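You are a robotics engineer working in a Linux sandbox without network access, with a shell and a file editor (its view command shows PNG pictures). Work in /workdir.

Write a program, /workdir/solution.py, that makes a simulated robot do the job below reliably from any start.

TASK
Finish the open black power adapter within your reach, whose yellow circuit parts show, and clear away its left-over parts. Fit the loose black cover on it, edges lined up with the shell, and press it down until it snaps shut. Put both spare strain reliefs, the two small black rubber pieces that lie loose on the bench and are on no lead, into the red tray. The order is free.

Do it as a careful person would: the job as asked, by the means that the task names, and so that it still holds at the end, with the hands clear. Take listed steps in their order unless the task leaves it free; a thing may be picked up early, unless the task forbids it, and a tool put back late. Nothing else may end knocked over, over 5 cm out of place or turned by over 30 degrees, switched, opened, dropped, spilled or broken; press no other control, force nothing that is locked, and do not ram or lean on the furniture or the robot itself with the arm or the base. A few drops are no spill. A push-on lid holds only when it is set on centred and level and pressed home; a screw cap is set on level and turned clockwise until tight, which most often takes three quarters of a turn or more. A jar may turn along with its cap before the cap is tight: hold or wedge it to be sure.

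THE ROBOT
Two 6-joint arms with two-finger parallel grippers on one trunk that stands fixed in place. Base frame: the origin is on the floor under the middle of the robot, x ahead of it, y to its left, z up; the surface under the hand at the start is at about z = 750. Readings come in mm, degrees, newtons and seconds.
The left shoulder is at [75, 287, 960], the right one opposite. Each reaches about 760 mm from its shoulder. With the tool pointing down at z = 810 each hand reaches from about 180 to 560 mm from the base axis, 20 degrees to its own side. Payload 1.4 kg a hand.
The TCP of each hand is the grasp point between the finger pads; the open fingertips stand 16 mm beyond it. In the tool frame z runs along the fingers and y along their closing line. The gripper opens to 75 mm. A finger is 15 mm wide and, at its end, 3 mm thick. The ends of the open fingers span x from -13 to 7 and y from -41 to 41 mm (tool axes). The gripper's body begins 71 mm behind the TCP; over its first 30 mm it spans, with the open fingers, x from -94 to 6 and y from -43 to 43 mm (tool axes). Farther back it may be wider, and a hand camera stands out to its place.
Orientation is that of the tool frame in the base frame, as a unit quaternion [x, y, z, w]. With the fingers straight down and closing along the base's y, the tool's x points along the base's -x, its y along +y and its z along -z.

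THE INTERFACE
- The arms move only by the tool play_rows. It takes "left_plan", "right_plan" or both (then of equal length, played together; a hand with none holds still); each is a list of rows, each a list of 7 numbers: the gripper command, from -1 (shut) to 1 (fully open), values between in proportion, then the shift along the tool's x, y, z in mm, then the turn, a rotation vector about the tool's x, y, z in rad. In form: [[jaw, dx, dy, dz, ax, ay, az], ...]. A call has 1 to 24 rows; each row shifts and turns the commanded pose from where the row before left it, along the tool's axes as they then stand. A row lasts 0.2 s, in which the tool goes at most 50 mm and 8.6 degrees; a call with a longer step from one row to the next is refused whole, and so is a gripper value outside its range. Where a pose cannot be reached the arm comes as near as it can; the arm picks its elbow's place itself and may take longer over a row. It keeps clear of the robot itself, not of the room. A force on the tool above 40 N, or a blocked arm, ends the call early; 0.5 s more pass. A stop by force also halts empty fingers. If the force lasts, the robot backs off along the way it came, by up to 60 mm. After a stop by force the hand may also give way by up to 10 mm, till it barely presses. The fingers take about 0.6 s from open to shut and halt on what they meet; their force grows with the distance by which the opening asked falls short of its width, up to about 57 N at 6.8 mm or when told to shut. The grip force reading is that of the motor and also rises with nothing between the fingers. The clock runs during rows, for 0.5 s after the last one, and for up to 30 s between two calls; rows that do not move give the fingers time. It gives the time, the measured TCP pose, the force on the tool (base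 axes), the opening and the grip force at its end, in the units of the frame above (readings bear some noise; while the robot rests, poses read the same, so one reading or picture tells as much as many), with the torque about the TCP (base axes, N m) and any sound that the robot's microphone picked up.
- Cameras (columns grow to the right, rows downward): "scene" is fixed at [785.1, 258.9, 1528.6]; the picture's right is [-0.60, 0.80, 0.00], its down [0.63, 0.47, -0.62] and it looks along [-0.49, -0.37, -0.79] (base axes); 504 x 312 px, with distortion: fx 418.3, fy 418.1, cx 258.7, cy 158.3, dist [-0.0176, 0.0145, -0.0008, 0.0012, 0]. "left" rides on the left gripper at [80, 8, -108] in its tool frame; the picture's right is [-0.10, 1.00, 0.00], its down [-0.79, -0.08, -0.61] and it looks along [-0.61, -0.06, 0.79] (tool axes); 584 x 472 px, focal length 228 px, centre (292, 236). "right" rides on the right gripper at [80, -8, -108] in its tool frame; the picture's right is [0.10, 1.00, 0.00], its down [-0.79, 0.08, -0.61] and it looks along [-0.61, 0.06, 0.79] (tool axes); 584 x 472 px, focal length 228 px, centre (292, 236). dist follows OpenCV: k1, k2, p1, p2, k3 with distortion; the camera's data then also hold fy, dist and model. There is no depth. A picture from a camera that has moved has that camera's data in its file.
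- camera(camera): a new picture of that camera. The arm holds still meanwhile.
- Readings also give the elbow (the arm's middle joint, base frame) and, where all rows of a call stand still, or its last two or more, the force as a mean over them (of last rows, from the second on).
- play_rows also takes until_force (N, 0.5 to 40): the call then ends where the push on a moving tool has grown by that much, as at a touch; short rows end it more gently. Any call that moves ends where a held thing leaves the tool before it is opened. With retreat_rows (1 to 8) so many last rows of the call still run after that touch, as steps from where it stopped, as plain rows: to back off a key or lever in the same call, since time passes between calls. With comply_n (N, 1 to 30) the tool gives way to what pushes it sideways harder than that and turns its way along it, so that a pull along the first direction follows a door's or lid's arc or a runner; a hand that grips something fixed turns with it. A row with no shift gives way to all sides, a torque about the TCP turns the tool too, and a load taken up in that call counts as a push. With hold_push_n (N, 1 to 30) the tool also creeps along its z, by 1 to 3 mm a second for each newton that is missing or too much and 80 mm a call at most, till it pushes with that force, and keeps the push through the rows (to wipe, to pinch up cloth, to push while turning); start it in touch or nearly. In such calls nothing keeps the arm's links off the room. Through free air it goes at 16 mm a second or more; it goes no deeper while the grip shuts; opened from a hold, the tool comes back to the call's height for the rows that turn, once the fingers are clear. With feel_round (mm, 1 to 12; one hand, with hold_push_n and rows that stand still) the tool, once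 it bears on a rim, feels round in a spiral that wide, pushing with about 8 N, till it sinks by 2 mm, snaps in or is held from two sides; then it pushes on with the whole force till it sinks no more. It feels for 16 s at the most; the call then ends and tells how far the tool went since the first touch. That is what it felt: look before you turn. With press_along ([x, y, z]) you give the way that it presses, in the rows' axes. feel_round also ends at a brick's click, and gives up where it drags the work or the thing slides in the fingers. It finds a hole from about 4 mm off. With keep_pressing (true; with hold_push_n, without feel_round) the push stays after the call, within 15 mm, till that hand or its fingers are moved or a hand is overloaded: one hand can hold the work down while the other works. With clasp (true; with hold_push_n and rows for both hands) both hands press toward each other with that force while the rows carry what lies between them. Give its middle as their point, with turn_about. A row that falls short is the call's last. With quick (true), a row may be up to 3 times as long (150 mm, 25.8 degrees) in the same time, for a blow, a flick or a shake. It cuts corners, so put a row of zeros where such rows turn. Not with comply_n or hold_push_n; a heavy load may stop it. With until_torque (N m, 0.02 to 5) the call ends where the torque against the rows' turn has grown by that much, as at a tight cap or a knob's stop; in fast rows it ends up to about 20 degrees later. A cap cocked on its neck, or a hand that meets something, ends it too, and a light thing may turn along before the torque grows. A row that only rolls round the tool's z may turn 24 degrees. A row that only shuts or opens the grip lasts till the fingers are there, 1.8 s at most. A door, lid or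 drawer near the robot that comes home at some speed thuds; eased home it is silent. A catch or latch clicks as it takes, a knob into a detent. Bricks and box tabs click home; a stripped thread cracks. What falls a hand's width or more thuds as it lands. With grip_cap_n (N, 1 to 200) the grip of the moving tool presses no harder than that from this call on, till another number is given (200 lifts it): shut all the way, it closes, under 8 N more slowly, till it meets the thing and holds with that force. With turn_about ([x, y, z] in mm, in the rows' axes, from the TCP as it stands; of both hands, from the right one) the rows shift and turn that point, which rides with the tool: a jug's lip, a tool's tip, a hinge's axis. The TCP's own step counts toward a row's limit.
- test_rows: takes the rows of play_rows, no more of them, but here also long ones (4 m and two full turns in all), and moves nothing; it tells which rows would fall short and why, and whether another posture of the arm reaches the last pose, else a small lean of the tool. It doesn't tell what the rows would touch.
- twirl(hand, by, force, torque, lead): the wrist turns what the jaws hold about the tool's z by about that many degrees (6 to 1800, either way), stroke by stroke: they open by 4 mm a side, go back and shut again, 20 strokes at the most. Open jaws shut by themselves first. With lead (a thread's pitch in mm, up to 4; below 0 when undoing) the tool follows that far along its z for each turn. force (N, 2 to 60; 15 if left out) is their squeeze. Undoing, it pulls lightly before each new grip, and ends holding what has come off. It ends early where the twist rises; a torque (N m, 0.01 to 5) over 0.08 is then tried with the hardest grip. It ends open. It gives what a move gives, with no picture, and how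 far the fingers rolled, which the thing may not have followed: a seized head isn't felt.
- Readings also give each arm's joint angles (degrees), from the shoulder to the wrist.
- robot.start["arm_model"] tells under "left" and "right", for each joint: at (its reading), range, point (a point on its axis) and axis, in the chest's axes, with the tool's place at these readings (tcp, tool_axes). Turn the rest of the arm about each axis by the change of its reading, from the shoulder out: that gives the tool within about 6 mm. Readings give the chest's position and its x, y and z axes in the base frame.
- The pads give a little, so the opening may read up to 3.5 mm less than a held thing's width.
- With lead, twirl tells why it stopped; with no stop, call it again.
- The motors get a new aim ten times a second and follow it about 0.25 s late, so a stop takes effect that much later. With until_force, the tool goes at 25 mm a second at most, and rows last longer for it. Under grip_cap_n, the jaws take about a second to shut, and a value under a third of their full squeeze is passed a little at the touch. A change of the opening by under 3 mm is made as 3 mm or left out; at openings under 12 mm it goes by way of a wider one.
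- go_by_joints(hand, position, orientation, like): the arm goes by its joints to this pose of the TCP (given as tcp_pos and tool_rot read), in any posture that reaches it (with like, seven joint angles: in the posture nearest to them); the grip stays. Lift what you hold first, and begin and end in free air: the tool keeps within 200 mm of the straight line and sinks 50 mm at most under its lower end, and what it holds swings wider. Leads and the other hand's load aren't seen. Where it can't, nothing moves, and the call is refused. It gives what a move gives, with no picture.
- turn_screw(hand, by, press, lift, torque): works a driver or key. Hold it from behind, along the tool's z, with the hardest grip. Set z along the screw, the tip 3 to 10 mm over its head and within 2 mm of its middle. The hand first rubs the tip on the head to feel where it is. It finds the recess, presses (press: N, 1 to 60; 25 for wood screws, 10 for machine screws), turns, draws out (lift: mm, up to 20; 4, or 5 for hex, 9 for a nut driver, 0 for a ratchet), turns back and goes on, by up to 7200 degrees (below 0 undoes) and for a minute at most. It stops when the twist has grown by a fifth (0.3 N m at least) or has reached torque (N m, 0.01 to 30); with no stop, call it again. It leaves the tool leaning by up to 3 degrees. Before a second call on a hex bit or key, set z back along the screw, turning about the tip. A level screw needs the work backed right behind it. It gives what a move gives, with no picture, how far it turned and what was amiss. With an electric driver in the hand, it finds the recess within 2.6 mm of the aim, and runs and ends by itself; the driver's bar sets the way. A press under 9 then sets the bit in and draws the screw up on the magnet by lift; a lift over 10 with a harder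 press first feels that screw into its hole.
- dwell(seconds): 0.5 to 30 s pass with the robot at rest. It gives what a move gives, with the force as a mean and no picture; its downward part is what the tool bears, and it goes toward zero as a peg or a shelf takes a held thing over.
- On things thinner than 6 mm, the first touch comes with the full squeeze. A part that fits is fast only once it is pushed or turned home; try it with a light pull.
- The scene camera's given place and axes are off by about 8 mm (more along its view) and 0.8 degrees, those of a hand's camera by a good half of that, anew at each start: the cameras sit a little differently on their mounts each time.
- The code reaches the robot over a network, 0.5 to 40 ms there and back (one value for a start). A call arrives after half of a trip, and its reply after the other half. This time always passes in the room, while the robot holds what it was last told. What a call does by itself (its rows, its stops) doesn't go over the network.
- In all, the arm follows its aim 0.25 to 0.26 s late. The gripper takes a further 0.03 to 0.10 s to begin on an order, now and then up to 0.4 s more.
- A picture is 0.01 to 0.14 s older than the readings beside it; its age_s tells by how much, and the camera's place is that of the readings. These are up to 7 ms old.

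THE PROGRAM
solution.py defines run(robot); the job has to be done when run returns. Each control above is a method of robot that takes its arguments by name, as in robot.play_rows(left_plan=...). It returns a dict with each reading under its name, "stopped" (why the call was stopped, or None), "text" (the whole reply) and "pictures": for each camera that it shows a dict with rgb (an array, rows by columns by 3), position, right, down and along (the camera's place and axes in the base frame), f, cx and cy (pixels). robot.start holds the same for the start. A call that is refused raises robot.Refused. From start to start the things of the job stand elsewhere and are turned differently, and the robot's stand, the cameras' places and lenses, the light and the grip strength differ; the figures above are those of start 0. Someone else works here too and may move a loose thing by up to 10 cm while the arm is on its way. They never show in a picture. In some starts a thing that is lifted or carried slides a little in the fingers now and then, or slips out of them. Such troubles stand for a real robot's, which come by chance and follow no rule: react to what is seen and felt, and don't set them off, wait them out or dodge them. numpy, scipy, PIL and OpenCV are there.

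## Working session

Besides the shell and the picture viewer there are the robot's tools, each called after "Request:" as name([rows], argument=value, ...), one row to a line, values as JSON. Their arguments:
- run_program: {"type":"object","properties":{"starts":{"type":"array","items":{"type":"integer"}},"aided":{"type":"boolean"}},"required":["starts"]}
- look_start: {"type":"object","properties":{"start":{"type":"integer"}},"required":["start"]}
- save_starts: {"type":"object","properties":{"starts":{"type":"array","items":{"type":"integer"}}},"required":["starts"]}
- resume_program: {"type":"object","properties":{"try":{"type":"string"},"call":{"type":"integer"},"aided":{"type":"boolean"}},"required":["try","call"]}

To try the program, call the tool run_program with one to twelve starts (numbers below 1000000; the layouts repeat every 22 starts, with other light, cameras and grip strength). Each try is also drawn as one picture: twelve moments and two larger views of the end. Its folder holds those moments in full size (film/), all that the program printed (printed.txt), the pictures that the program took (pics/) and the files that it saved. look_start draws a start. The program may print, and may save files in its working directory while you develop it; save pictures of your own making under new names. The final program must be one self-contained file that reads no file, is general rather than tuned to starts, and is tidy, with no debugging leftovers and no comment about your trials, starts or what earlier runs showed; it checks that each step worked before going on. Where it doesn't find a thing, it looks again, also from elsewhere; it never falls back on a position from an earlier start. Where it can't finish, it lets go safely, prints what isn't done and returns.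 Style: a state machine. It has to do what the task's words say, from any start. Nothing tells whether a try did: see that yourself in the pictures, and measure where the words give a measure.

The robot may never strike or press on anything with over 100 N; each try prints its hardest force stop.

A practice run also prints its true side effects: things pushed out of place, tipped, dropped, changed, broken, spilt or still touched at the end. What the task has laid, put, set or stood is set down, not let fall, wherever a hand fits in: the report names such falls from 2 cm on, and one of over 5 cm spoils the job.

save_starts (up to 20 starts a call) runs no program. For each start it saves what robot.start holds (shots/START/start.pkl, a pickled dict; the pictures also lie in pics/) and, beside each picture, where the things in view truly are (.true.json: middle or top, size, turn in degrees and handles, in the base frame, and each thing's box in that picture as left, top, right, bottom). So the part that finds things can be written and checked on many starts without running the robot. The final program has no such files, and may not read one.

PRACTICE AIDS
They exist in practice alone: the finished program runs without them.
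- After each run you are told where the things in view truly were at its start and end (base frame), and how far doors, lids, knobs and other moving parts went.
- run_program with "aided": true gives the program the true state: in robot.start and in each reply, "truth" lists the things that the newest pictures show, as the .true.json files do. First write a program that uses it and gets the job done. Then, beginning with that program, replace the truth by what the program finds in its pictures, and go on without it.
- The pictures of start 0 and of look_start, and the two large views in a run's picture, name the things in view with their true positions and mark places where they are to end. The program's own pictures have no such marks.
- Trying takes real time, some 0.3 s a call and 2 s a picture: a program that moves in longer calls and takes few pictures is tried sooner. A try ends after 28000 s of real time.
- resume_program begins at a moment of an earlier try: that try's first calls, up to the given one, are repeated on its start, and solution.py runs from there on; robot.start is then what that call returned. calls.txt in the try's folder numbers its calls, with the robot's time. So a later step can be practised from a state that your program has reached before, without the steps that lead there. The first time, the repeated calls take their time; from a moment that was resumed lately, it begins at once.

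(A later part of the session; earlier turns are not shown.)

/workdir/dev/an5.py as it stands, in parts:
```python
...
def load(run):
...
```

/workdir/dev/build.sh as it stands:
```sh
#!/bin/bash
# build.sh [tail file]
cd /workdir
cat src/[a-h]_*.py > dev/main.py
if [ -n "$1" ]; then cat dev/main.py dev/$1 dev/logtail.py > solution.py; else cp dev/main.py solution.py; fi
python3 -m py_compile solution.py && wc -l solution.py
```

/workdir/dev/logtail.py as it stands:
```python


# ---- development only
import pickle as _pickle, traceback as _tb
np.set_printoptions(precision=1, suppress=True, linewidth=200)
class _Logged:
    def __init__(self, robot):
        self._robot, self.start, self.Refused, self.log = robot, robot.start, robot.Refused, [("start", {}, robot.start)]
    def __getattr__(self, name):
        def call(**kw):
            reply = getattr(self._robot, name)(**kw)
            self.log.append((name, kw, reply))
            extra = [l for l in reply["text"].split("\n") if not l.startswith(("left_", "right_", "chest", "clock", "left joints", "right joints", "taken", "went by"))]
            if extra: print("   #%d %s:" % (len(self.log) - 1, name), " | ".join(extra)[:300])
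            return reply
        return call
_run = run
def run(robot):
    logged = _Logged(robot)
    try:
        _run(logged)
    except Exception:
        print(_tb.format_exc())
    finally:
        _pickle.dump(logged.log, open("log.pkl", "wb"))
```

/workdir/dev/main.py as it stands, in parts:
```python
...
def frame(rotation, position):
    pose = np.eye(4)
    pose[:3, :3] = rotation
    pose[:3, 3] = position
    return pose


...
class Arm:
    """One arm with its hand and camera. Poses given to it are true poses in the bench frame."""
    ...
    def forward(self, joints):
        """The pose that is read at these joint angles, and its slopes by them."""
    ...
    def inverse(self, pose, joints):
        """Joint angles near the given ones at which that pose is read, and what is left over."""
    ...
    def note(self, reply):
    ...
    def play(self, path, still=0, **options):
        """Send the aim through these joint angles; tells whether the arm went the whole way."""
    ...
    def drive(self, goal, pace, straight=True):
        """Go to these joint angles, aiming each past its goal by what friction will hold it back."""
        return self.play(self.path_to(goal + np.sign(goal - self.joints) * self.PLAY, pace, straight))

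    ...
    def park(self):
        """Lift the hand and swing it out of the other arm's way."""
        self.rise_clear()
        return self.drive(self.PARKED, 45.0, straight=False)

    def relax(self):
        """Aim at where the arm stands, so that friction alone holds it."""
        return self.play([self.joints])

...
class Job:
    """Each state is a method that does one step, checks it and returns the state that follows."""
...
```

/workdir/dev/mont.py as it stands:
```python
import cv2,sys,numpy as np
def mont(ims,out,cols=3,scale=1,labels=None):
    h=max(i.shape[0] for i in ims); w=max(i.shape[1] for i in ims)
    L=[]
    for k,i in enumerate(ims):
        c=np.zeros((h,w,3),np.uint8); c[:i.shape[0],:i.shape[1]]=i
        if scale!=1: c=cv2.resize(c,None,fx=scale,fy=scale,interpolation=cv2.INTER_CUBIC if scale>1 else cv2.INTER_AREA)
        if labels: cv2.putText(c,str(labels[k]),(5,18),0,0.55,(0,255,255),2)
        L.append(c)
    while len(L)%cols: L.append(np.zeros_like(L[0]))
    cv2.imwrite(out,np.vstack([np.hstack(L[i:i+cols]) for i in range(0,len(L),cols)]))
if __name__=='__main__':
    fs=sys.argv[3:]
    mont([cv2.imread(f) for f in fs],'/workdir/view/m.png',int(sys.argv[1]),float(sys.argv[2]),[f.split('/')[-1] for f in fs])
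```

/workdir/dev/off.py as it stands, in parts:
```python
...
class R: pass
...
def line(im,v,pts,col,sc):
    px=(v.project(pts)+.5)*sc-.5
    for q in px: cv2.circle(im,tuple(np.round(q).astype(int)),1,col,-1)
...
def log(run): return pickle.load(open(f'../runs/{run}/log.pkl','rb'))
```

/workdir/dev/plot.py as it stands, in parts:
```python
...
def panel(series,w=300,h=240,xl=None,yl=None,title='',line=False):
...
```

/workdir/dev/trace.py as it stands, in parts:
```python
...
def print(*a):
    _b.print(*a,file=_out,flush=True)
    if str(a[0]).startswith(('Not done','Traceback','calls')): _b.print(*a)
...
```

View /workdir/runs/034_start0/film.png

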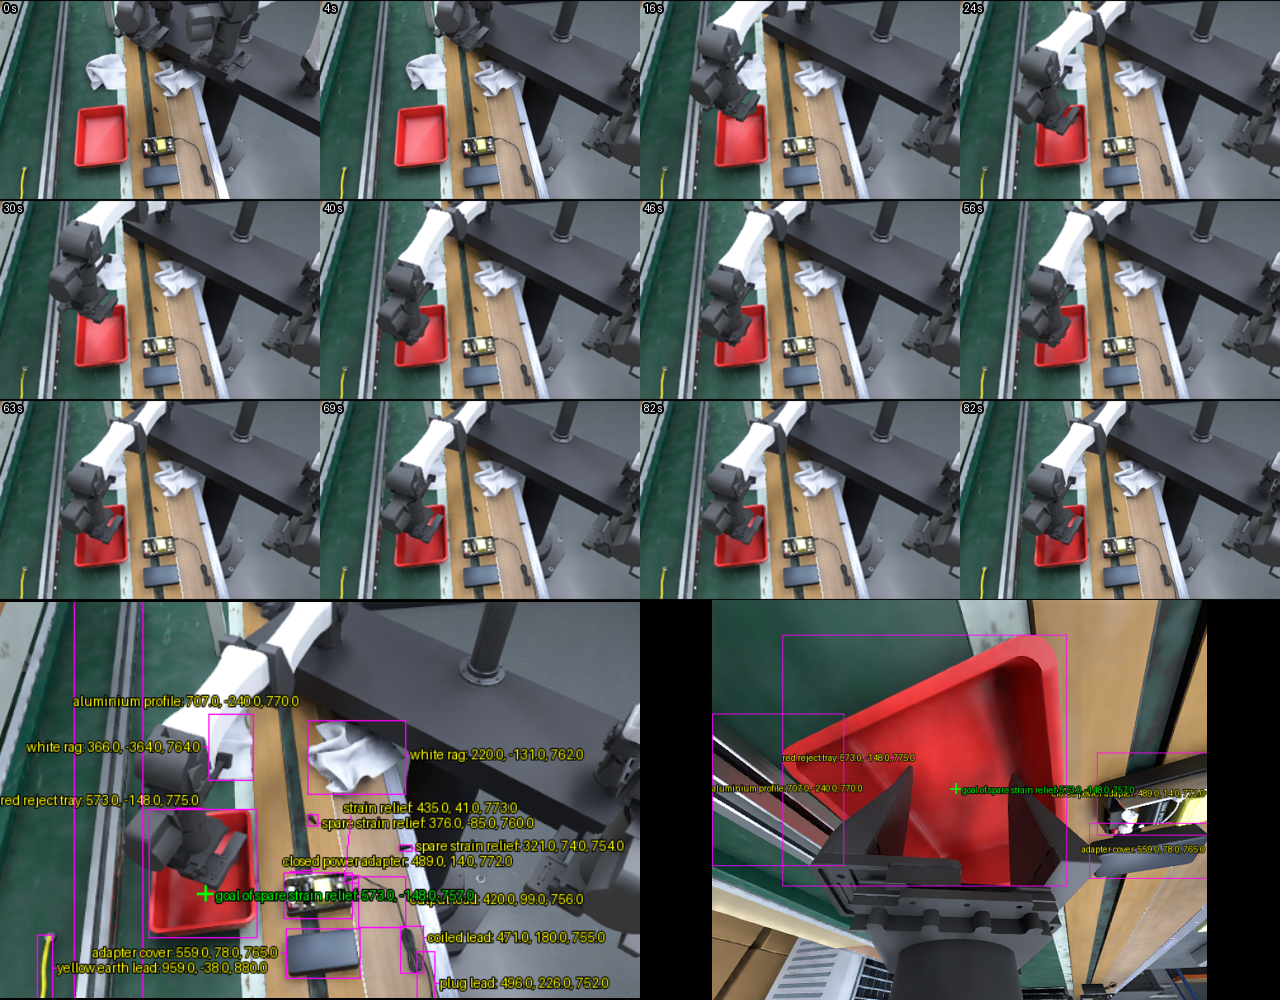

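```bash
cd /workdir/dev; cat plot.py | head -40; cat > t34.py <<'E'
from off import *
def track(run,side):
    L=log(run); r=R(); r.start=L[0][2]; a=Arm(r,side); aim=a.joints.copy(); out=[]
    for i,(n,k,rep) in enumerate(L[1:],1):
        if n=='camera': continue
        q0=a.joints.copy(); a.note(rep); rows=k.get(side+'_plan'); old=aim.copy()
        if not rows: continue
        p=a.forward(aim)[0]
        for row in rows:
            p=p@frame(Rotation.from_rotvec(row[4:]).as_matrix(),row[1:4]); aim=a.inverse(p,aim)[0]
        if rep['stopped']: aim=a.joints.copy(); continue
        out.append((i,len(rows),old,aim.copy(),q0,a.joints.copy()))
    return out
if __name__=='__main__':
    ims=[]
    D=[d for d in track('033_start0','left') if d[1]==1]
    pickle.dump(D,open('D.pkl','wb'))
    for j in range(6):
        im=np.full((400,400,3),255,np.uint8); cv2.line(im,(0,200),(400,200),(200,200,200)); cv2.line(im,(200,0),(200,400),(200,200,200))
        for t in range(-4,5): cv2.line(im,(200+50*t,195),(200+50*t,205),0); cv2.line(im,(195,200+50*t),(205,200+50*t),0)
        for i,n,old,aim,q0,q1 in D:
            x=aim[j]-q0[j]; y=q1[j]-q0[j]; cv2.circle(im,(int(200+100*x),int(200-100*y)),1,(255,0,0) if aim[j]>old[j] else (0,0,255),-1)
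        ims.append(im)
    mont(ims,'../view/m.png',3,1,['j%d dq vs aim-q (tick .5deg)'%j for j in range(6)])
E
python3 t34.py
```

```text
import cv2,numpy as np
COL=[(200,60,0),(0,0,220),(0,150,0),(160,0,160),(0,140,200),(90,90,90)]
def panel(series,w=300,h=240,xl=None,yl=None,title='',line=False):
    im=np.full((h,w,3),255,np.uint8)
    X=np.concatenate([np.asarray(s[0],float) for s in series]); Y=np.concatenate([np.asarray(s[1],float) for s in series])
    xl=xl or (X.min(),X.max()+1e-9); yl=yl or (Y.min(),Y.max()+1e-9)
    fx=lambda x:int(30+(w-40)*(x-xl[0])/(xl[1]-xl[0])); fy=lambda y:int(h-20-(h-40)*(y-yl[0])/(yl[1]-yl[0]))
    cv2.line(im,(fx(0),0),(fx(0),h),(200,200,200)); cv2.line(im,(0,fy(0)),(w,fy(0)),(200,200,200))
    for k,(x,y) in enumerate(series):
        P=[(fx(a),fy(b)) for a,b in zip(x,y)]
        for p in P: cv2.circle(im,p,2,COL[k%6],-1)
        if line:
            for a,b in zip(P,P[1:]): cv2.line(im,a,b,COL[k%6],1)
    cv2.putText(im,f'{title} x[{xl[0]:.1f},{xl[1]:.1f}] y[{yl[0]:.2f},{yl[1]:.2f}]',(2,12),0,0.4,(0,0,0),1)
    cv2.rectangle(im,(0,0),(w-1,h-1),(0,0,0))
    return im
```

View /workdir/view/m.png

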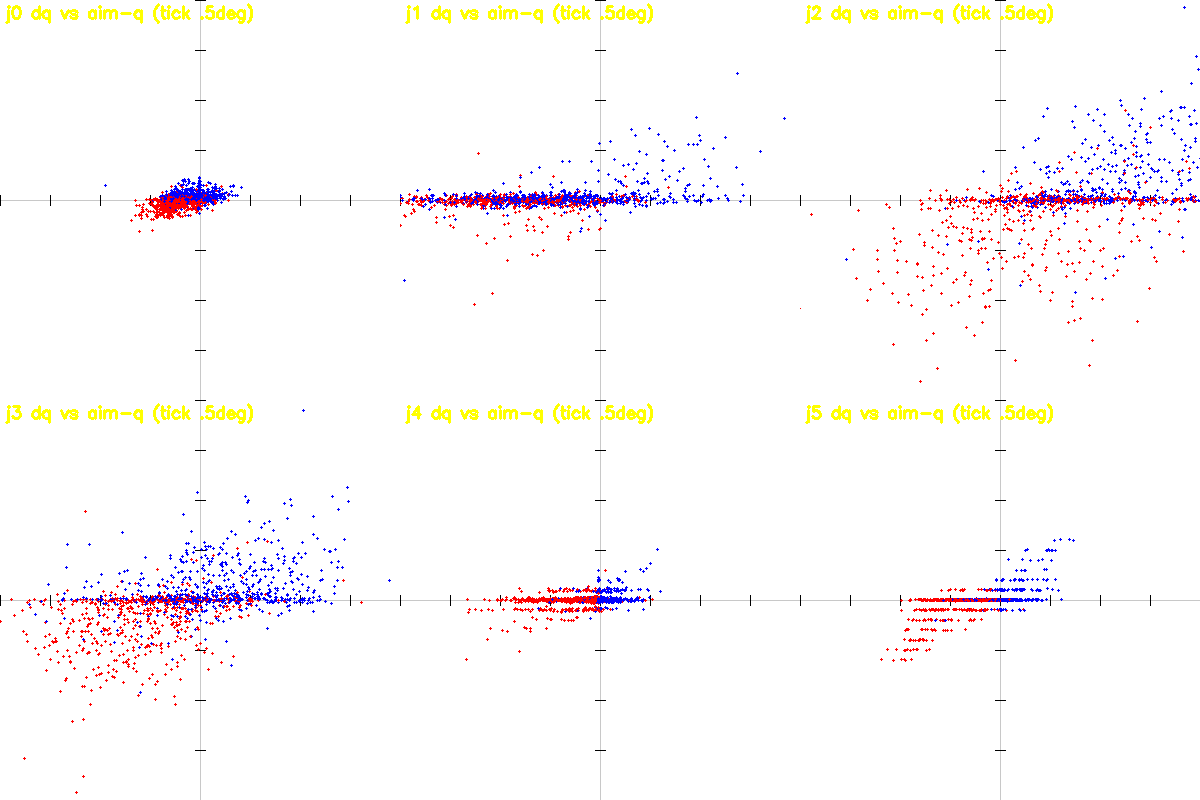

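```bash
cd /workdir/dev; cat > t35.py <<'E'
from off import *
from plot import panel
D=pickle.load(open('D.pkl','rb')); L=log('033_start0'); r=R(); r.start=L[0][2]; a=Arm(r,'left')
def lag(rep,q):
    S=a.forward(q)[1]; tau=S[:3].T@np.array(rep['left_ft_force'])/np.radians(1)/1000+S[3:].T@np.array(rep['left_wrist_torque'])
    return -tau/a.STIFFNESS
X=[];Y=[];Z=[];I=[]
for i,n,old,aim,q0,q1 in D:
    k=i-1
    while L[k][0]=='camera': k-=1
    X.append((lag(L[k][2],q0),lag(L[i][2],q1),aim-old,q1-q0,aim-q1)); I.append(i)
X=np.array(X); I=np.array(I)
ims=[]
for j in range(4): ims.append(panel([(X[:,0,j]+X[:,2,j],X[:,3,j])],400,300,(-2,2),(-2,2),'j%d dq vs lag+step'%j))
for j in range(4): ims.append(panel([(X[:,2,j]-X[:,3,j],X[:,1,j]-X[:,0,j])],400,300,(-2,2),(-2,2),'j%d dlag vs step-dq'%j))
for j in range(4): ims.append(panel([(I,X[:,4,j]-X[:,1,j])],400,300,None,(-2,2),'j%d tracked-lag'%j))
mont(ims,'../view/m.png',4,1)
E
python3 t35.py
```

```text
(no output)
```

View /workdir/view/m.png

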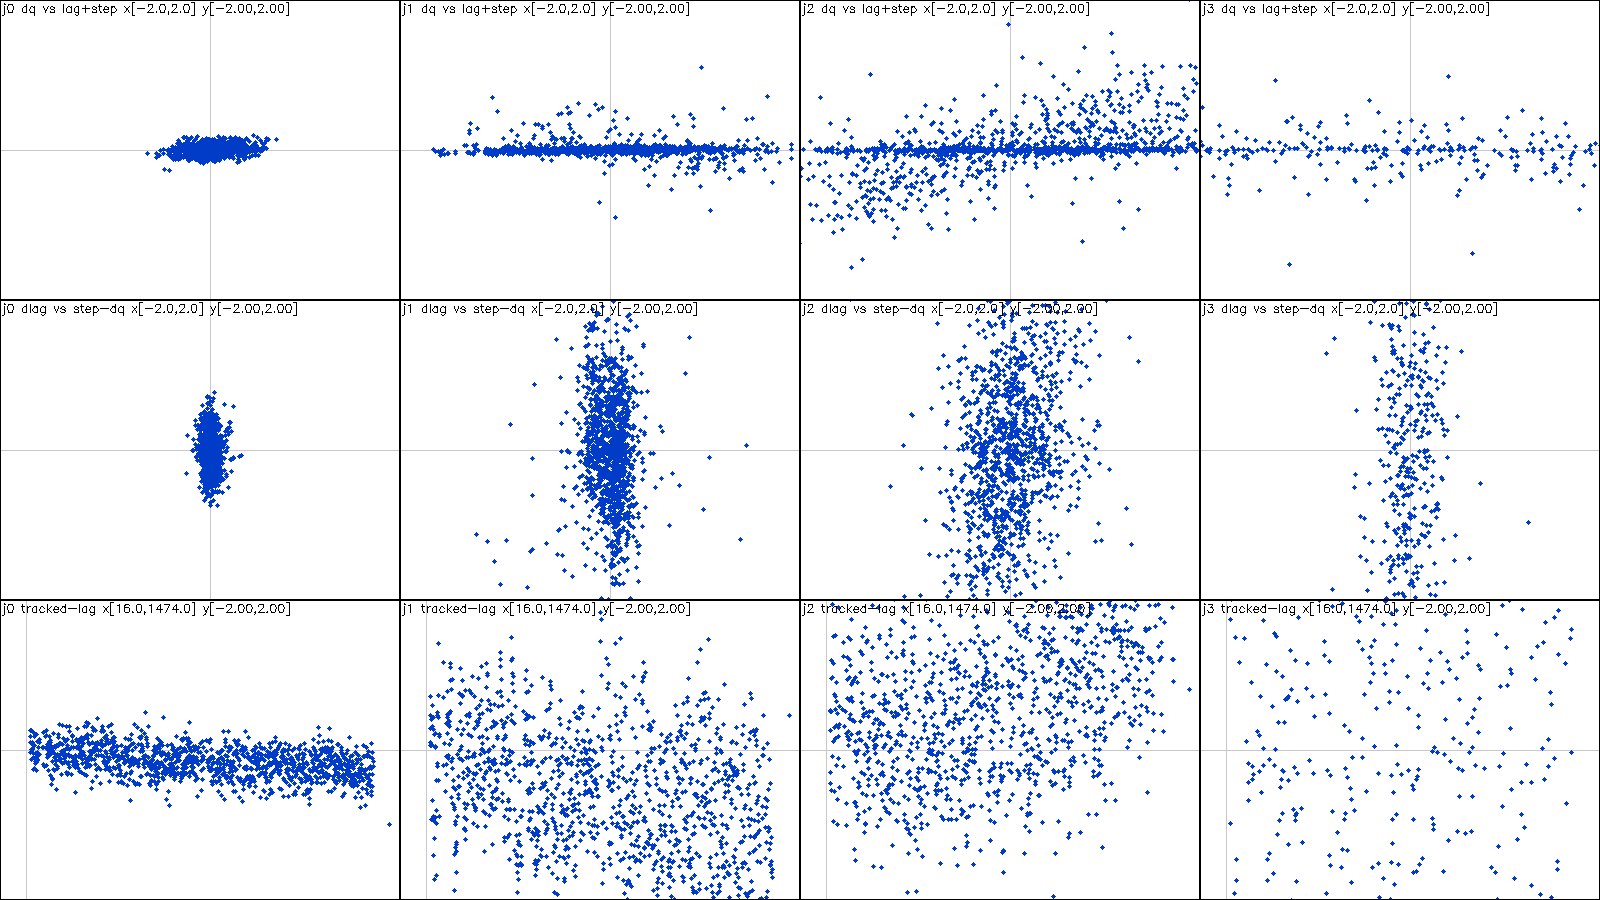

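```bash
cd /workdir/dev; sed -i 's/aim=a.joints.copy(); out=\[\]/aim=a.joints.copy(); out=[]; p=a.forward(aim)[0]/; /^        p=a.forward(aim)\[0\]$/d; s/aim=a.joints.copy(); continue/aim=a.joints.copy(); p=a.forward(aim)[0]; continue/' t34.py; python3 t34.py; python3 - <<'E'
from off import *
np.set_printoptions(precision=2)
D=pickle.load(open('D.pkl','rb')); L=log('033_start0')
for i,n,old,aim,q0,q1 in D[95:135]:
    print(i,'step',(aim-old)[1:4],'dq',(q1-q0)[1:4],'lag',(aim-q1)[1:4],L[i][2]['left_ft_force'])
E
```

```text
133 step [ 0.13 -0.02  0.03] dq [ 0.03 -0.   -0.02] lag [0.48 0.34 0.04] [1.9, -1.5, 2.2]
134 step [ 0.08  0.06 -0.  ] dq [ 0.04 -0.01  0.02] lag [0.52 0.41 0.01] [-8.7, 5.2, 1.6]
135 step [ 0.15 -0.06  0.04] dq [-0.04  0.01 -0.02] lag [0.71 0.34 0.08] [0.0, 0.1, 1.8]
136 step [ 0.09  0.06 -0.  ] dq [ 0.02 -0.02  0.01] lag [0.77 0.42 0.06] [-0.5, 1.0, 2.4]
137 step [ 0.08  0.06 -0.01] dq [-0.03  0.06 -0.08] lag [0.88 0.42 0.13] [2.2, -0.6, 3.0]
138 step [0.09 0.05 0.  ] dq [ 0.14 -0.23  0.3 ] lag [ 0.83  0.7  -0.17] [-8.6, 5.9, 1.6]
139 step [ 0.15 -0.05  0.02] dq [-0.01 -0.02 -0.01] lag [ 0.99  0.67 -0.13] [-3.7, 3.3, 1.8]
140 step [ 0.08  0.08 -0.03] dq [-0.01  0.05 -0.04] lag [ 1.08  0.7  -0.12] [-3.1, 2.8, 2.6]
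141 step [ 0.13 -0.03  0.01] dq [-0.01 -0.01 -0.  ] lag [ 1.21  0.68 -0.1 ] [-0.8, 1.2, 3.6]
142 step [-1.21 -0.68  0.1 ] dq [-0.07 -0.05  0.03] lag [ 0.07  0.05 -0.03] [-1.8, 1.3, -0.2]
144 step [0.11 0.01 0.02] dq [ 0.   -0.01 -0.01] lag [ 0.17  0.07 -0.  ] [2.7, -1.3, -0.2]
145 step [0.1  0.03 0.01] dq [0.01 0.   0.  ] lag [0.26 0.09 0.  ] [1.2, 0.9, 0.2]
146 step [0.1  0.02 0.01] dq [ 0.02 -0.11  0.48] lag [ 0.34  0.23 -0.46] [-3.5, 2.6, -0.4]
147 step [ 0.3  -0.34  0.12] dq [ 0.02 -0.05 -0.15] lag [ 0.62 -0.06 -0.18] [2.3, -1.1, 1.3]
148 step [ 0.18 -0.12  0.06] dq [ 0.06 -0.01  0.01] lag [ 0.74 -0.17 -0.13] [-3.2, 3.3, 0.9]
149 step [ 0.2  -0.14  0.06] dq [ 0.32 -0.62  0.37] lag [ 0.62  0.31 -0.44] [-5.1, 2.7, 0.2]
150 step [ 0.    0.22 -0.12] dq [ 0.01 -0.01 -0.02] lag [ 0.61  0.54 -0.54] [-1.7, 1.7, 3.2]
151 step [-0.61 -0.54  0.54] dq [-0.03 -0.11  0.2 ] lag [ 0.03  0.11 -0.2 ] [0.1, 0.4, -1.1]
153 step [-0.05  0.32 -0.19] dq [ 0.04 -0.01 -0.03] lag [-0.06  0.45 -0.37] [-0.3, 0.0, 0.9]
154 step [-0.07  0.36 -0.21] dq [-0.02  0.11 -0.28] lag [-0.12  0.69 -0.29] [3.5, -1.6, 0.6]
155 step [-0.1  0.4 -0.2] dq [-0.4   0.86 -0.84] lag [0.18 0.23 0.35] [5.2, -2.7, 1.8]
156 step [-0.03  0.27 -0.08] dq [-0.05  0.16 -0.16] lag [0.2  0.35 0.44] [3.8, -2.1, 2.4]
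157 step [-0.03  0.26 -0.06] dq [ 0.01 -0.    0.04] lag [0.17 0.61 0.33] [3.0, -1.4, 2.0]
158 step [-0.03  0.26 -0.07] dq [ 0.01 -0.01 -0.01] lag [0.13 0.88 0.27] [2.3, -1.6, 1.9]
159 step [-0.02  0.25 -0.06] dq [-0.28  0.57 -0.54] lag [0.39 0.56 0.75] [4.9, -2.6, 2.9]
160 step [0.01 0.18 0.01] dq [-0.13  0.3  -0.29] lag [0.53 0.44 1.05] [4.0, -2.5, 3.1]
161 step [-0.53 -0.44 -1.05] dq [ 0.02 -0.11  0.08] lag [-0.02  0.11 -0.08] [-4.9, 3.9, -1.2]
163 step [0.05 0.09 0.07] dq [ 0.02 -0.02 -0.03] lag [0.02 0.22 0.02] [-0.6, 1.1, 0.4]
164 step [0.02 0.15 0.05] dq [-0.01  0.03  0.03] lag [0.05 0.35 0.03] [-4.5, 2.0, -0.3]
165 step [0.06 0.09 0.07] dq [-0.02  0.01  0.02] lag [0.13 0.42 0.09] [4.1, -1.4, 1.8]
166 step [0.08 0.05 0.09] dq [ 0.02  0.   -0.01] lag [0.19 0.47 0.19] [1.5, -1.1, 2.0]
167 step [0.09 0.04 0.1 ] dq [ 0.02 -0.03  0.1 ] lag [0.25 0.54 0.18] [-3.4, 3.9, 0.6]
168 step [ 0.13 -0.04  0.14] dq [-0.03  0.06 -0.08] lag [0.41 0.44 0.39] [1.0, -0.6, 1.6]
169 step [ 0.12 -0.02  0.13] dq [-0.   -0.03  0.07] lag [0.53 0.45 0.45] [1.4, -0.7, 1.6]
170 step [ 0.14 -0.05  0.14] dq [ 0.01  0.02 -0.04] lag [0.65 0.38 0.63] [2.1, -0.5, 2.7]
171 step [ 0.14 -0.05  0.14] dq [-0.01 -0.01  0.05] lag [0.8  0.33 0.72] [2.2, -0.9, 1.2]
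172 step [ 0.15 -0.08  0.15] dq [ 0.03 -0.01 -0.03] lag [0.92 0.26 0.9 ] [2.9, -0.9, 1.8]
173 step [ 0.14 -0.06  0.14] dq [-0.    0.07 -0.03] lag [1.06 0.13 1.07] [-2.5, 3.2, 3.0]
174 step [ 0.16 -0.09  0.16] dq [-0.01  0.02  0.03] lag [1.23 0.02 1.2 ] [-3.0, 1.5, 1.3]
175 step [ 0.16 -0.09  0.15] dq [ 0.02 -0.01 -0.02] lag [ 1.37 -0.06  1.37] [-2.7, 2.1, 2.8]
```

View /workdir/view/m.png

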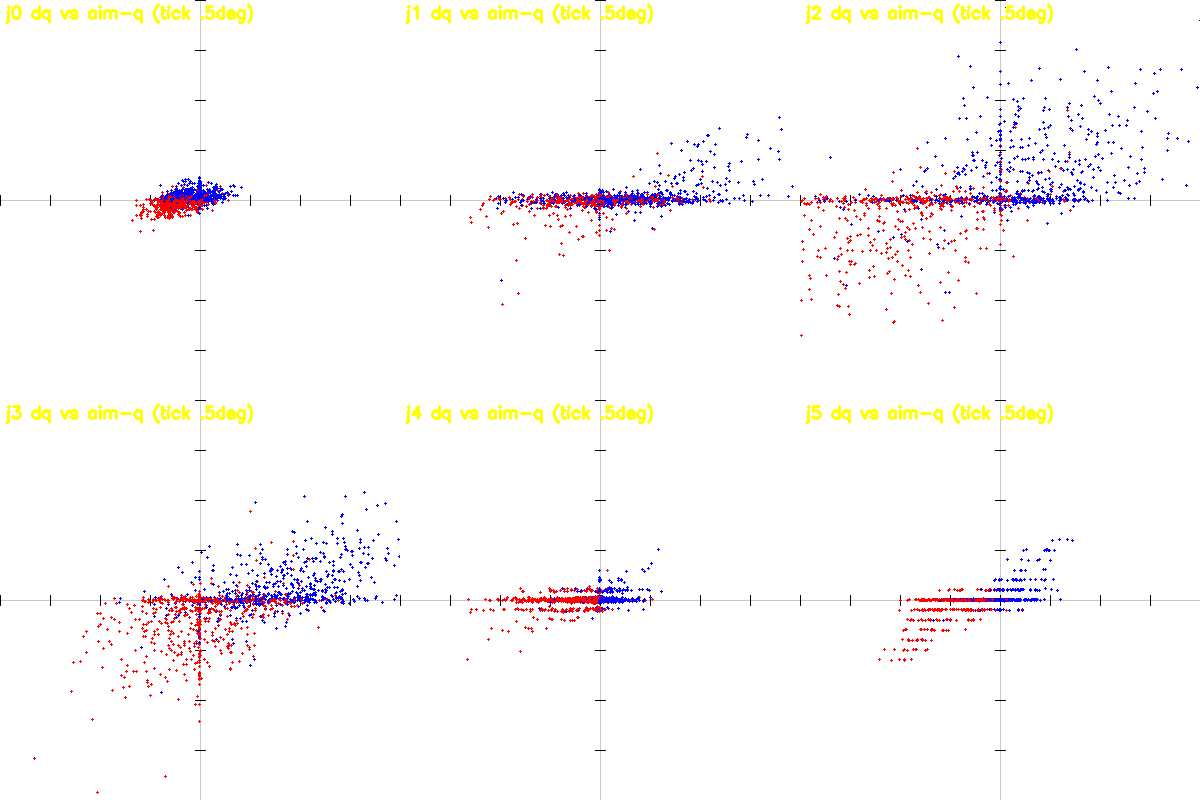

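```bash
cd /workdir/dev; cat > x17.py <<'E'

import pickle
def run(robot):
    job=Job(robot); a=job.left; job.right.park(); out={}
    home=np.array([33.,56,48,55,88,-9]); a.drive(home,30,False); a.relax()
    def rec(tag): out.setdefault(tag,[]).append((a.aim.copy(),a.joints.copy(),np.array(a.reply['left_ft_force']),np.array(a.reply['left_wrist_torque']),np.array(a.reply['left_tcp_pos'])))
    for k in range(12): a.play([],still=1); rec('still')
    for k in range(6): a.note(robot.dwell(seconds=1)); rec('dwell')
    for j,d in ((2,0.12),(1,0.15),(3,0.12)):
        a.relax()
        for s in [1]*16+[-1]*24+[1]*8:
            a.play([a.aim+np.eye(6)[j]*d*s]); rec('j%d'%j)
    pickle.dump(out,open('out.pkl','wb'))
E
./build.sh x17.py
```

```text
1446 solution.py
```

Request:
run_program(starts=[0], aided=true)

```text
start 0: the program ran to its end; ended at 135 s after 168 calls; force stops 0; side effects: none; picture: runs/035_start0/film.png
truly, at the start (base frame, mm): closed power adapter middle [489.0, 14.0, 772.0], turned -133.0 degrees; spare strain relief middle [321.0, 74.0, 754.0], turned -130.0 degrees; red reject tray middle [573.0, -148.0, 775.0], turned -135.0 degrees; spare strain relief middle [376.0, -85.0, 760.0], turned 163.0 degrees; white rag middle [220.0, -131.0, 762.0], its own corners [[306.0, -111.0, 760.0], [252.0, -137.0, 753.0], [191.0, -226.0, 758.0], [138.0, -41.0, 742.0]], 49% lying open; strain relief middle [435.0, 41.0, 773.0], turned -133.0 degrees; output lead middle [420.0, 99.0, 756.0]; white rag middle [366.0, -364.0, 764.0], its own corners [[446.0, -328.0, 755.0], [387.0, -353.0, 751.0], [265.0, -423.0, 753.0], [365.0, -242.0, 751.0]], 40% lying open; coiled lead middle [471.0, 180.0, 755.0], turned 47.0 degrees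; plug lead middle [496.0, 226.0, 752.0]; adapter cover middle [559.0, 78.0, 765.0], turned -135.0 degrees; barrel plug middle [547.0, 260.0, 755.0], turned -135.0 degrees
truly, at the end (base frame, mm): closed power adapter middle [489.0, 14.0, 772.0], turned -133.0 degrees; spare strain relief middle [321.0, 74.0, 754.0], turned -130.0 degrees; red reject tray middle [573.0, -148.0, 775.0], turned -135.0 degrees; spare strain relief middle [376.0, -85.0, 760.0], turned 163.0 degrees; strain relief middle [435.0, 41.0, 773.0], turned -133.0 degrees; adapter cover middle [559.0, 78.0, 765.0], turned -135.0 degrees; output lead middle [420.0, 99.0, 756.0]; coiled lead middle [471.0, 180.0, 755.0], turned 47.0 degrees; white rag middle [366.0, -364.0, 764.0], its own corners [[446.0, -328.0, 755.0], [387.0, -353.0, 751.0], [265.0, -423.0, 753.0], [365.0, -242.0, 751.0]], 40% lying open; plug lead middle [496.0, 226.0, 752.0]; barrel plug middle [547.0, 260.0, 755.0], turned -135.0 degrees; white rag middle [220.0, -131.0, 762.0], its own corners [[306.0, -111.0, 760.0], [252.0, -137.0, 753.0], [191.0, -226.0, 758.0], [138.0, -41.0, 742.0]], 49% lying open; aluminium profile middle [707.0, -240.0, 770.0], turned -133.0 degrees
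```

```bash
cd /workdir/dev; cat > t36.py <<'E'
from off import *
from plot import panel
O=pickle.load(open('../runs/035_start0/out.pkl','rb')); ims=[]
for tag in ('still','j2','j1','j3'):
    X=O[tag]+(O['dwell'] if tag=='still' else []); A=np.array([x[0] for x in X]); Q=np.array([x[1] for x in X]); F=np.array([x[2] for x in X]); T=np.array([x[3] for x in X]); n=np.arange(len(X))
    ims.append(panel([(n,Q[:,j]-Q[0,j]) for j in (1,2,3)]+[(n,(A-Q[0])[:,int(tag[1]) if tag!='still' else 2])],400,300,None,(-2.5,2.5),tag+' q1 q2 q3 aim',True))
    ims.append(panel([(n,F[:,j]) for j in (0,1,2)]+[(n,T[:,1]*50)],400,300,None,(-15,15),tag+' F',True))
mont(ims,'../view/m.png',4,1)
E
python3 t36.py
```

```text
(no output)
```

View /workdir/view/m.png

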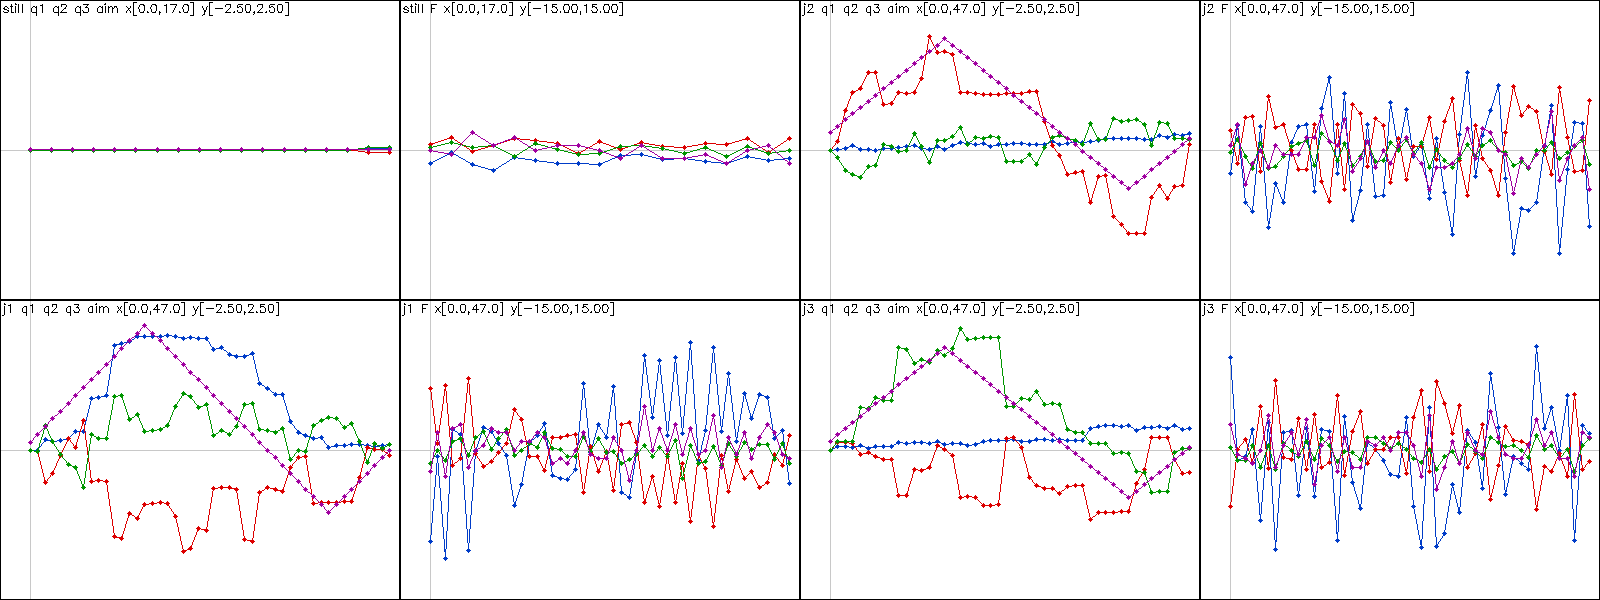

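```bash
cd /workdir/dev; cat > x18.py <<'E'

import pickle
def run(robot):
    job=Job(robot); a=job.left; job.right.park(); out={}
    home=np.array([33.,56,48,55,88,-9]); a.drive(home,30,False); a.relax()
    def rec(tag,r): a.note(r); out.setdefault(tag,[]).append(np.r_[a.joints,r['left_ft_force'],r['left_tcp_pos']])
    Z=[1.,0,0,0,0,0,0]
    def row(d,k=2): r=list(Z); r[k]=d; return r
    for tag,f in (('0.003',lambda s:dict(left_plan=[row(.003*s)])),('0.03',lambda s:dict(left_plan=[row(.03*s)])),('0.15',lambda s:dict(left_plan=[row(.15*s)])),('0.5',lambda s:dict(left_plan=[row(.5*s)])),('2',lambda s:dict(left_plan=[row(2.*s)])),
                  ('0.5+still',lambda s:dict(left_plan=[row(.5*s),Z,Z,Z])),('10x0.05',lambda s:dict(left_plan=[row(.05*s)]*10)),('until',lambda s:dict(left_plan=[row(.5*s)],until_force=30)),('turn',lambda s:dict(left_plan=[row(.005*s,6)]))):
        for k in range(12): rec(tag,robot.play_rows(**f(1-2*(k%2))))
    p=list(a.reply['left_tcp_pos']); q=list(a.reply['left_tool_rot'])
    for k in range(12):
        try: rec('joints',robot.go_by_joints(hand='left',position=[p[0],p[1]+k%2*.5,p[2]],orientation=q))
        except robot.Refused as e: print(e); break
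    a.aim=a.joints.copy(); a.drive(np.array([33.,40,80,40,88,-9]),30,False); a.relax()
    for k in range(12): rec('bent',robot.play_rows(left_plan=[row(.5*(1-2*(k%2)))]))
    for tag,X in out.items(): print(tag,np.round(np.std(X,axis=0),2).tolist())
E
./build.sh x18.py
```

```text
1451 solution.py
```

Request:
run_program(starts=[0], aided=true)

```text
start 0: the program ran to its end; ended at 136 s after 137 calls; force stops 0; side effects: none; picture: runs/036_start0/film.png
truly, at the start (base frame, mm): closed power adapter middle [489.0, 14.0, 772.0], turned -133.0 degrees; spare strain relief middle [321.0, 74.0, 754.0], turned -130.0 degrees; red reject tray middle [573.0, -148.0, 775.0], turned -135.0 degrees; spare strain relief middle [376.0, -85.0, 760.0], turned 163.0 degrees; white rag middle [220.0, -131.0, 762.0], its own corners [[306.0, -111.0, 760.0], [252.0, -137.0, 753.0], [191.0, -226.0, 758.0], [138.0, -41.0, 742.0]], 49% lying open; strain relief middle [435.0, 41.0, 773.0], turned -133.0 degrees; output lead middle [420.0, 99.0, 756.0]; white rag middle [366.0, -364.0, 764.0], its own corners [[446.0, -328.0, 755.0], [387.0, -353.0, 751.0], [265.0, -423.0, 753.0], [365.0, -242.0, 751.0]], 40% lying open; coiled lead middle [471.0, 180.0, 755.0], turned 47.0 degrees; plug lead middle [496.0, 226.0, 752.0]; adapter cover middle [559.0, 78.0, 765.0], turned -135.0 degrees; barrel plug middle [547.0, 260.0, 755.0], turned -135.0 degrees
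truly, at the end (base frame, mm): closed power adapter middle [489.0, 14.0, 772.0], turned -133.0 degrees; spare strain relief middle [321.0, 74.0, 754.0], turned -130.0 degrees; red reject tray middle [573.0, -148.0, 775.0], turned -135.0 degrees; spare strain relief middle [376.0, -85.0, 760.0], turned 163.0 degrees; strain relief middle [435.0, 41.0, 773.0], turned -133.0 degrees; output lead middle [420.0, 99.0, 756.0]; adapter cover middle [559.0, 78.0, 765.0], turned -135.0 degrees; coiled lead middle [471.0, 180.0, 755.0], turned 47.0 degrees; plug lead middle [496.0, 226.0, 752.0]; white rag middle [366.0, -364.0, 764.0], its own corners [[446.0, -328.0, 755.0], [387.0, -353.0, 751.0], [265.0, -423.0, 753.0], [365.0, -242.0, 751.0]], 40% lying open; white rag middle [220.0, -131.0, 762.0], its own corners [[306.0, -111.0, 760.0], [252.0, -137.0, 753.0], [191.0, -226.0, 758.0], [138.0, -41.0, 742.0]], 49% lying open; aluminium profile middle [707.0, -240.0, 770.0], turned -133.0 degrees
0.003 [0.0, 0.01, 0.03, 0.02, 0.0, 0.0, 0.64, 0.59, 0.49, 0.06, 0.04, 0.07]
0.03 [0.0, 0.01, 0.02, 0.01, 0.0, 0.05, 0.4, 0.54, 0.52, 0.05, 0.03, 0.05]
0.15 [0.02, 0.01, 0.02, 0.02, 0.01, 0.03, 3.06, 2.12, 1.1, 0.17, 0.16, 0.16]
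0.5 [0.04, 0.02, 0.1, 0.08, 0.01, 0.04, 3.19, 1.97, 0.98, 0.48, 0.21, 0.34]
2 [0.06, 0.06, 0.37, 0.14, 0.01, 0.0, 3.53, 2.33, 0.89, 0.84, 0.6, 1.32]
0.5+still [0.04, 0.01, 0.34, 0.18, 0.01, 0.0, 1.67, 1.03, 0.61, 0.58, 0.5, 1.65]
10x0.05 [0.04, 0.01, 0.19, 0.08, 0.01, 0.0, 2.48, 1.67, 0.81, 0.51, 0.4, 0.95]
until [0.04, 0.03, 0.04, 0.06, 0.01, 0.0, 3.89, 2.37, 0.73, 0.26, 0.35, 0.08]
turn [0.01, 0.01, 0.03, 0.03, 0.0, 0.0, 2.78, 1.82, 0.77, 0.1, 0.06, 0.07]
joints [0.0, 0.01, 0.03, 0.01, 0.0, 0.0, 0.72, 0.39, 0.68, 0.07, 0.0, 0.07]
bent [0.04, 0.02, 0.01, 0.02, 0.01, 0.03, 1.33, 0.56, 0.68, 0.11, 0.32, 0.11]
```

```bash
cd /workdir/dev; cat > x17.py <<'E'

import pickle,time
def run(robot):
    job=Job(robot); a=job.left; job.right.park(); out={}
    home=np.array([33.,56,48,55,88,-9]); a.drive(home,30,False); a.relax()
    def go(q):
        p=job.bench@a.forward(q)[0]; a.aim=q
        a.note(robot.go_by_joints(hand='left',position=p[:3,3].tolist(),orientation=Rotation.from_matrix(p[:3,:3]).as_quat().tolist(),like=np.insert(q,2,0).tolist()))
    def rec(tag): out.setdefault(tag,[]).append((a.aim.copy(),a.joints.copy(),np.array(a.reply['left_ft_force']),np.array(a.reply['left_wrist_torque']),np.array(a.reply['left_tcp_pos'])))
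    for k in range(8): go(home+(k%2)*np.array([3,3,-3,3,3,3.])); rec('still'); print(a.joints-a.aim,a.reply['clock'])
    print(a.reply['text'])
    out['dwell']=[]
    for j,d in ((2,0.12),(1,0.15),(3,0.12)):
        go(a.joints); t=time.time()
        for s in [1]*14+[-1]*22+[1]*8:
            go(a.aim+np.eye(6)[j]*d*s); rec('j%d'%j)
        print(time.time()-t,a.reply['clock'])
    pickle.dump(out,open('out.pkl','wb'))
E
./build.sh x17.py
```

```text
1451 solution.py
```

Request:
run_program(starts=[0], aided=true)

```text
start 0: the program ran to its end; ended at 113 s after 146 calls; force stops 0; side effects: none; picture: runs/037_start0/film.png
truly, at the start (base frame, mm): closed power adapter middle [489.0, 14.0, 772.0], turned -133.0 degrees; spare strain relief middle [321.0, 74.0, 754.0], turned -130.0 degrees; red reject tray middle [573.0, -148.0, 775.0], turned -135.0 degrees; spare strain relief middle [376.0, -85.0, 760.0], turned 163.0 degrees; white rag middle [220.0, -131.0, 762.0], its own corners [[306.0, -111.0, 760.0], [252.0, -137.0, 753.0], [191.0, -226.0, 758.0], [138.0, -41.0, 742.0]], 49% lying open; strain relief middle [435.0, 41.0, 773.0], turned -133.0 degrees; output lead middle [420.0, 99.0, 756.0]; white rag middle [366.0, -364.0, 764.0], its own corners [[446.0, -328.0, 755.0], [387.0, -353.0, 751.0], [265.0, -423.0, 753.0], [365.0, -242.0, 751.0]], 40% lying open; coiled lead middle [471.0, 180.0, 755.0], turned 47.0 degrees; plug lead middle [496.0, 226.0, 752.0]; adapter cover middle [559.0, 78.0, 765.0], turned -135.0 degrees; barrel plug middle [547.0, 260.0, 755.0], turned -135.0 degrees
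truly, at the end (base frame, mm): closed power adapter middle [489.0, 14.0, 772.0], turned -133.0 degrees; spare strain relief middle [321.0, 74.0, 754.0], turned -130.0 degrees; red reject tray middle [573.0, -148.0, 775.0], turned -135.0 degrees; spare strain relief middle [376.0, -85.0, 760.0], turned 163.0 degrees; strain relief middle [435.0, 41.0, 773.0], turned -133.0 degrees; adapter cover middle [559.0, 78.0, 765.0], turned -135.0 degrees; output lead middle [420.0, 99.0, 756.0]; white rag middle [366.0, -364.0, 764.0], its own corners [[446.0, -328.0, 755.0], [387.0, -353.0, 751.0], [265.0, -423.0, 753.0], [365.0, -242.0, 751.0]], 40% lying open; coiled lead middle [471.0, 180.0, 755.0], turned 47.0 degrees; plug lead middle [496.0, 226.0, 752.0]; barrel plug middle [547.0, 260.0, 755.0], turned -135.0 degrees; white rag middle [220.0, -131.0, 762.0], its own corners [[306.0, -111.0, 760.0], [252.0, -137.0, 753.0], [191.0, -226.0, 758.0], [138.0, -41.0, 742.0]], 49% lying open; aluminium profile middle [707.0, -240.0, 770.0], turned -133.0 degrees
[ 0.1  0.5 -0.7  0.1 -0.1 -0. ] 8.4
[-0.2 -1.1  0.7 -0.6 -0.2 -0.4] 9.2
[ 0.2  1.5 -0.8  0.7  0.3  0.3] 9.9
[-0.2 -1.   0.6 -0.4 -0.2 -0.5] 10.7
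[ 0.2  1.4 -0.7  0.6  0.2  0.5] 11.5
[-0.2 -1.   0.7 -0.5 -0.4 -0.4] 12.2
[0.2 1.1 0.2 0.  0.3 0.4] 13.0
[-0.1 -0.8  0.1 -0.3  0.1 -0.2] 13.8
clock: 13.8
left_tcp_pos: [496.3, -6.6, 859.4]
left_tool_rot: [0.353, 0.921, -0.033, 0.161]
left_ft_force: [-9.2, 7.5, -1.9]
left_wrist_torque: [-0.07, -0.05, -0.06]
left_width: 75.0
left_gripper_force: 0.0
left_joint angles: [35.9, 58.2, 0.0, 45.1, 57.7, 91.1, -6.2]
left_elbow: [258.1, 156.9, 1099.1]
right_tcp_pos: [357.0, -331.6, 965.9]
right_tool_rot: [0.0, 1.0, -0.003, -0.002]
right_ft_force: [-3.6, 0.6, -1.1]
right_wrist_torque: [-0.06, -0.01, 0.02]
right_width: 75.0
right_gripper_force: 0.1
right_joint angles: [-5.2, 15.5, 0.0, 90.1, 74.5, 90.4, -5.2]
right_elbow: [150.0, -308.2, 1213.9]
chest position: [-0.1, -0.3, 959.8]
chest axes: [[1.0, 0.0, 0.0], [0.0, 1.0, 0.0], [0.0, 0.0, 1.0]]
28.005690097808838 46.7
32.5348482131958 79.6
34.580809116363525 112.6
```

```bash
cd /workdir/dev; sed -i 's/035_start0/037_start0/' t36.py; python3 t36.py
```

```text
(no output)
```

View /workdir/view/m.png

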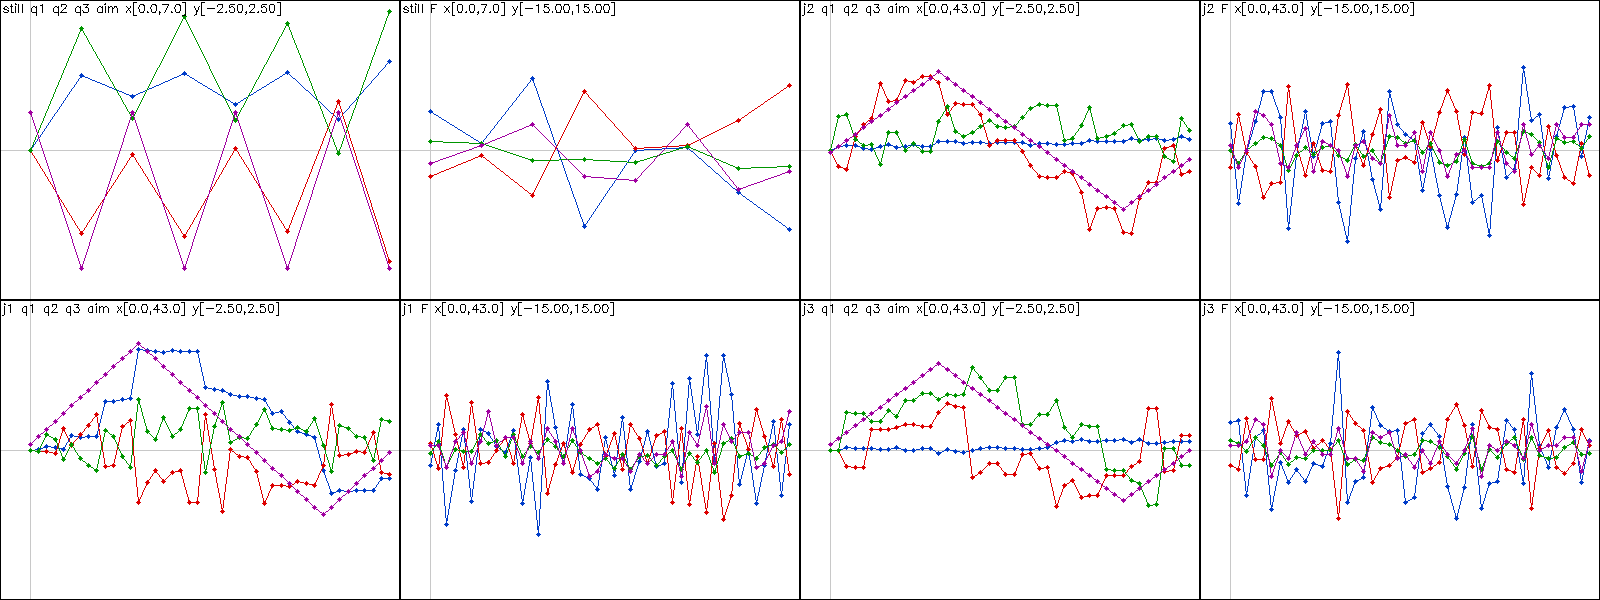

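```bash
cd /workdir/dev; cat > x18.py <<'E'

import pickle,time
def run(robot):
    job=Job(robot); a=job.left; job.right.park(); out={}
    home=np.array([33.,56,48,55,88,-9]); a.drive(home,30,False); a.relax()
    def rec(tag,r): a.note(r); out.setdefault(tag,[]).append(np.r_[a.joints[:4],r['left_ft_force'],r['left_tcp_pos']])
    Z=[1.,0,0,0,0,0,0]
    def row(d,k=1): r=list(Z); r[k]=d; return r
    for d,n in ((.03,24),(.015,24),(0.04,2),(.07,1)):
        t=time.time()
        for k in range(12): rec('%sx%s'%(d,n),robot.play_rows(left_plan=[row(d*(1-2*(k//6)))]*n))
        print(time.time()-t)
    for tag,X in out.items(): X=np.array(X); print(tag,np.round(X[:,4],1).tolist(),np.round(X[:,7]-X[0,7],1).tolist())
E
./build.sh x18.py
```

```text
1446 solution.py
```

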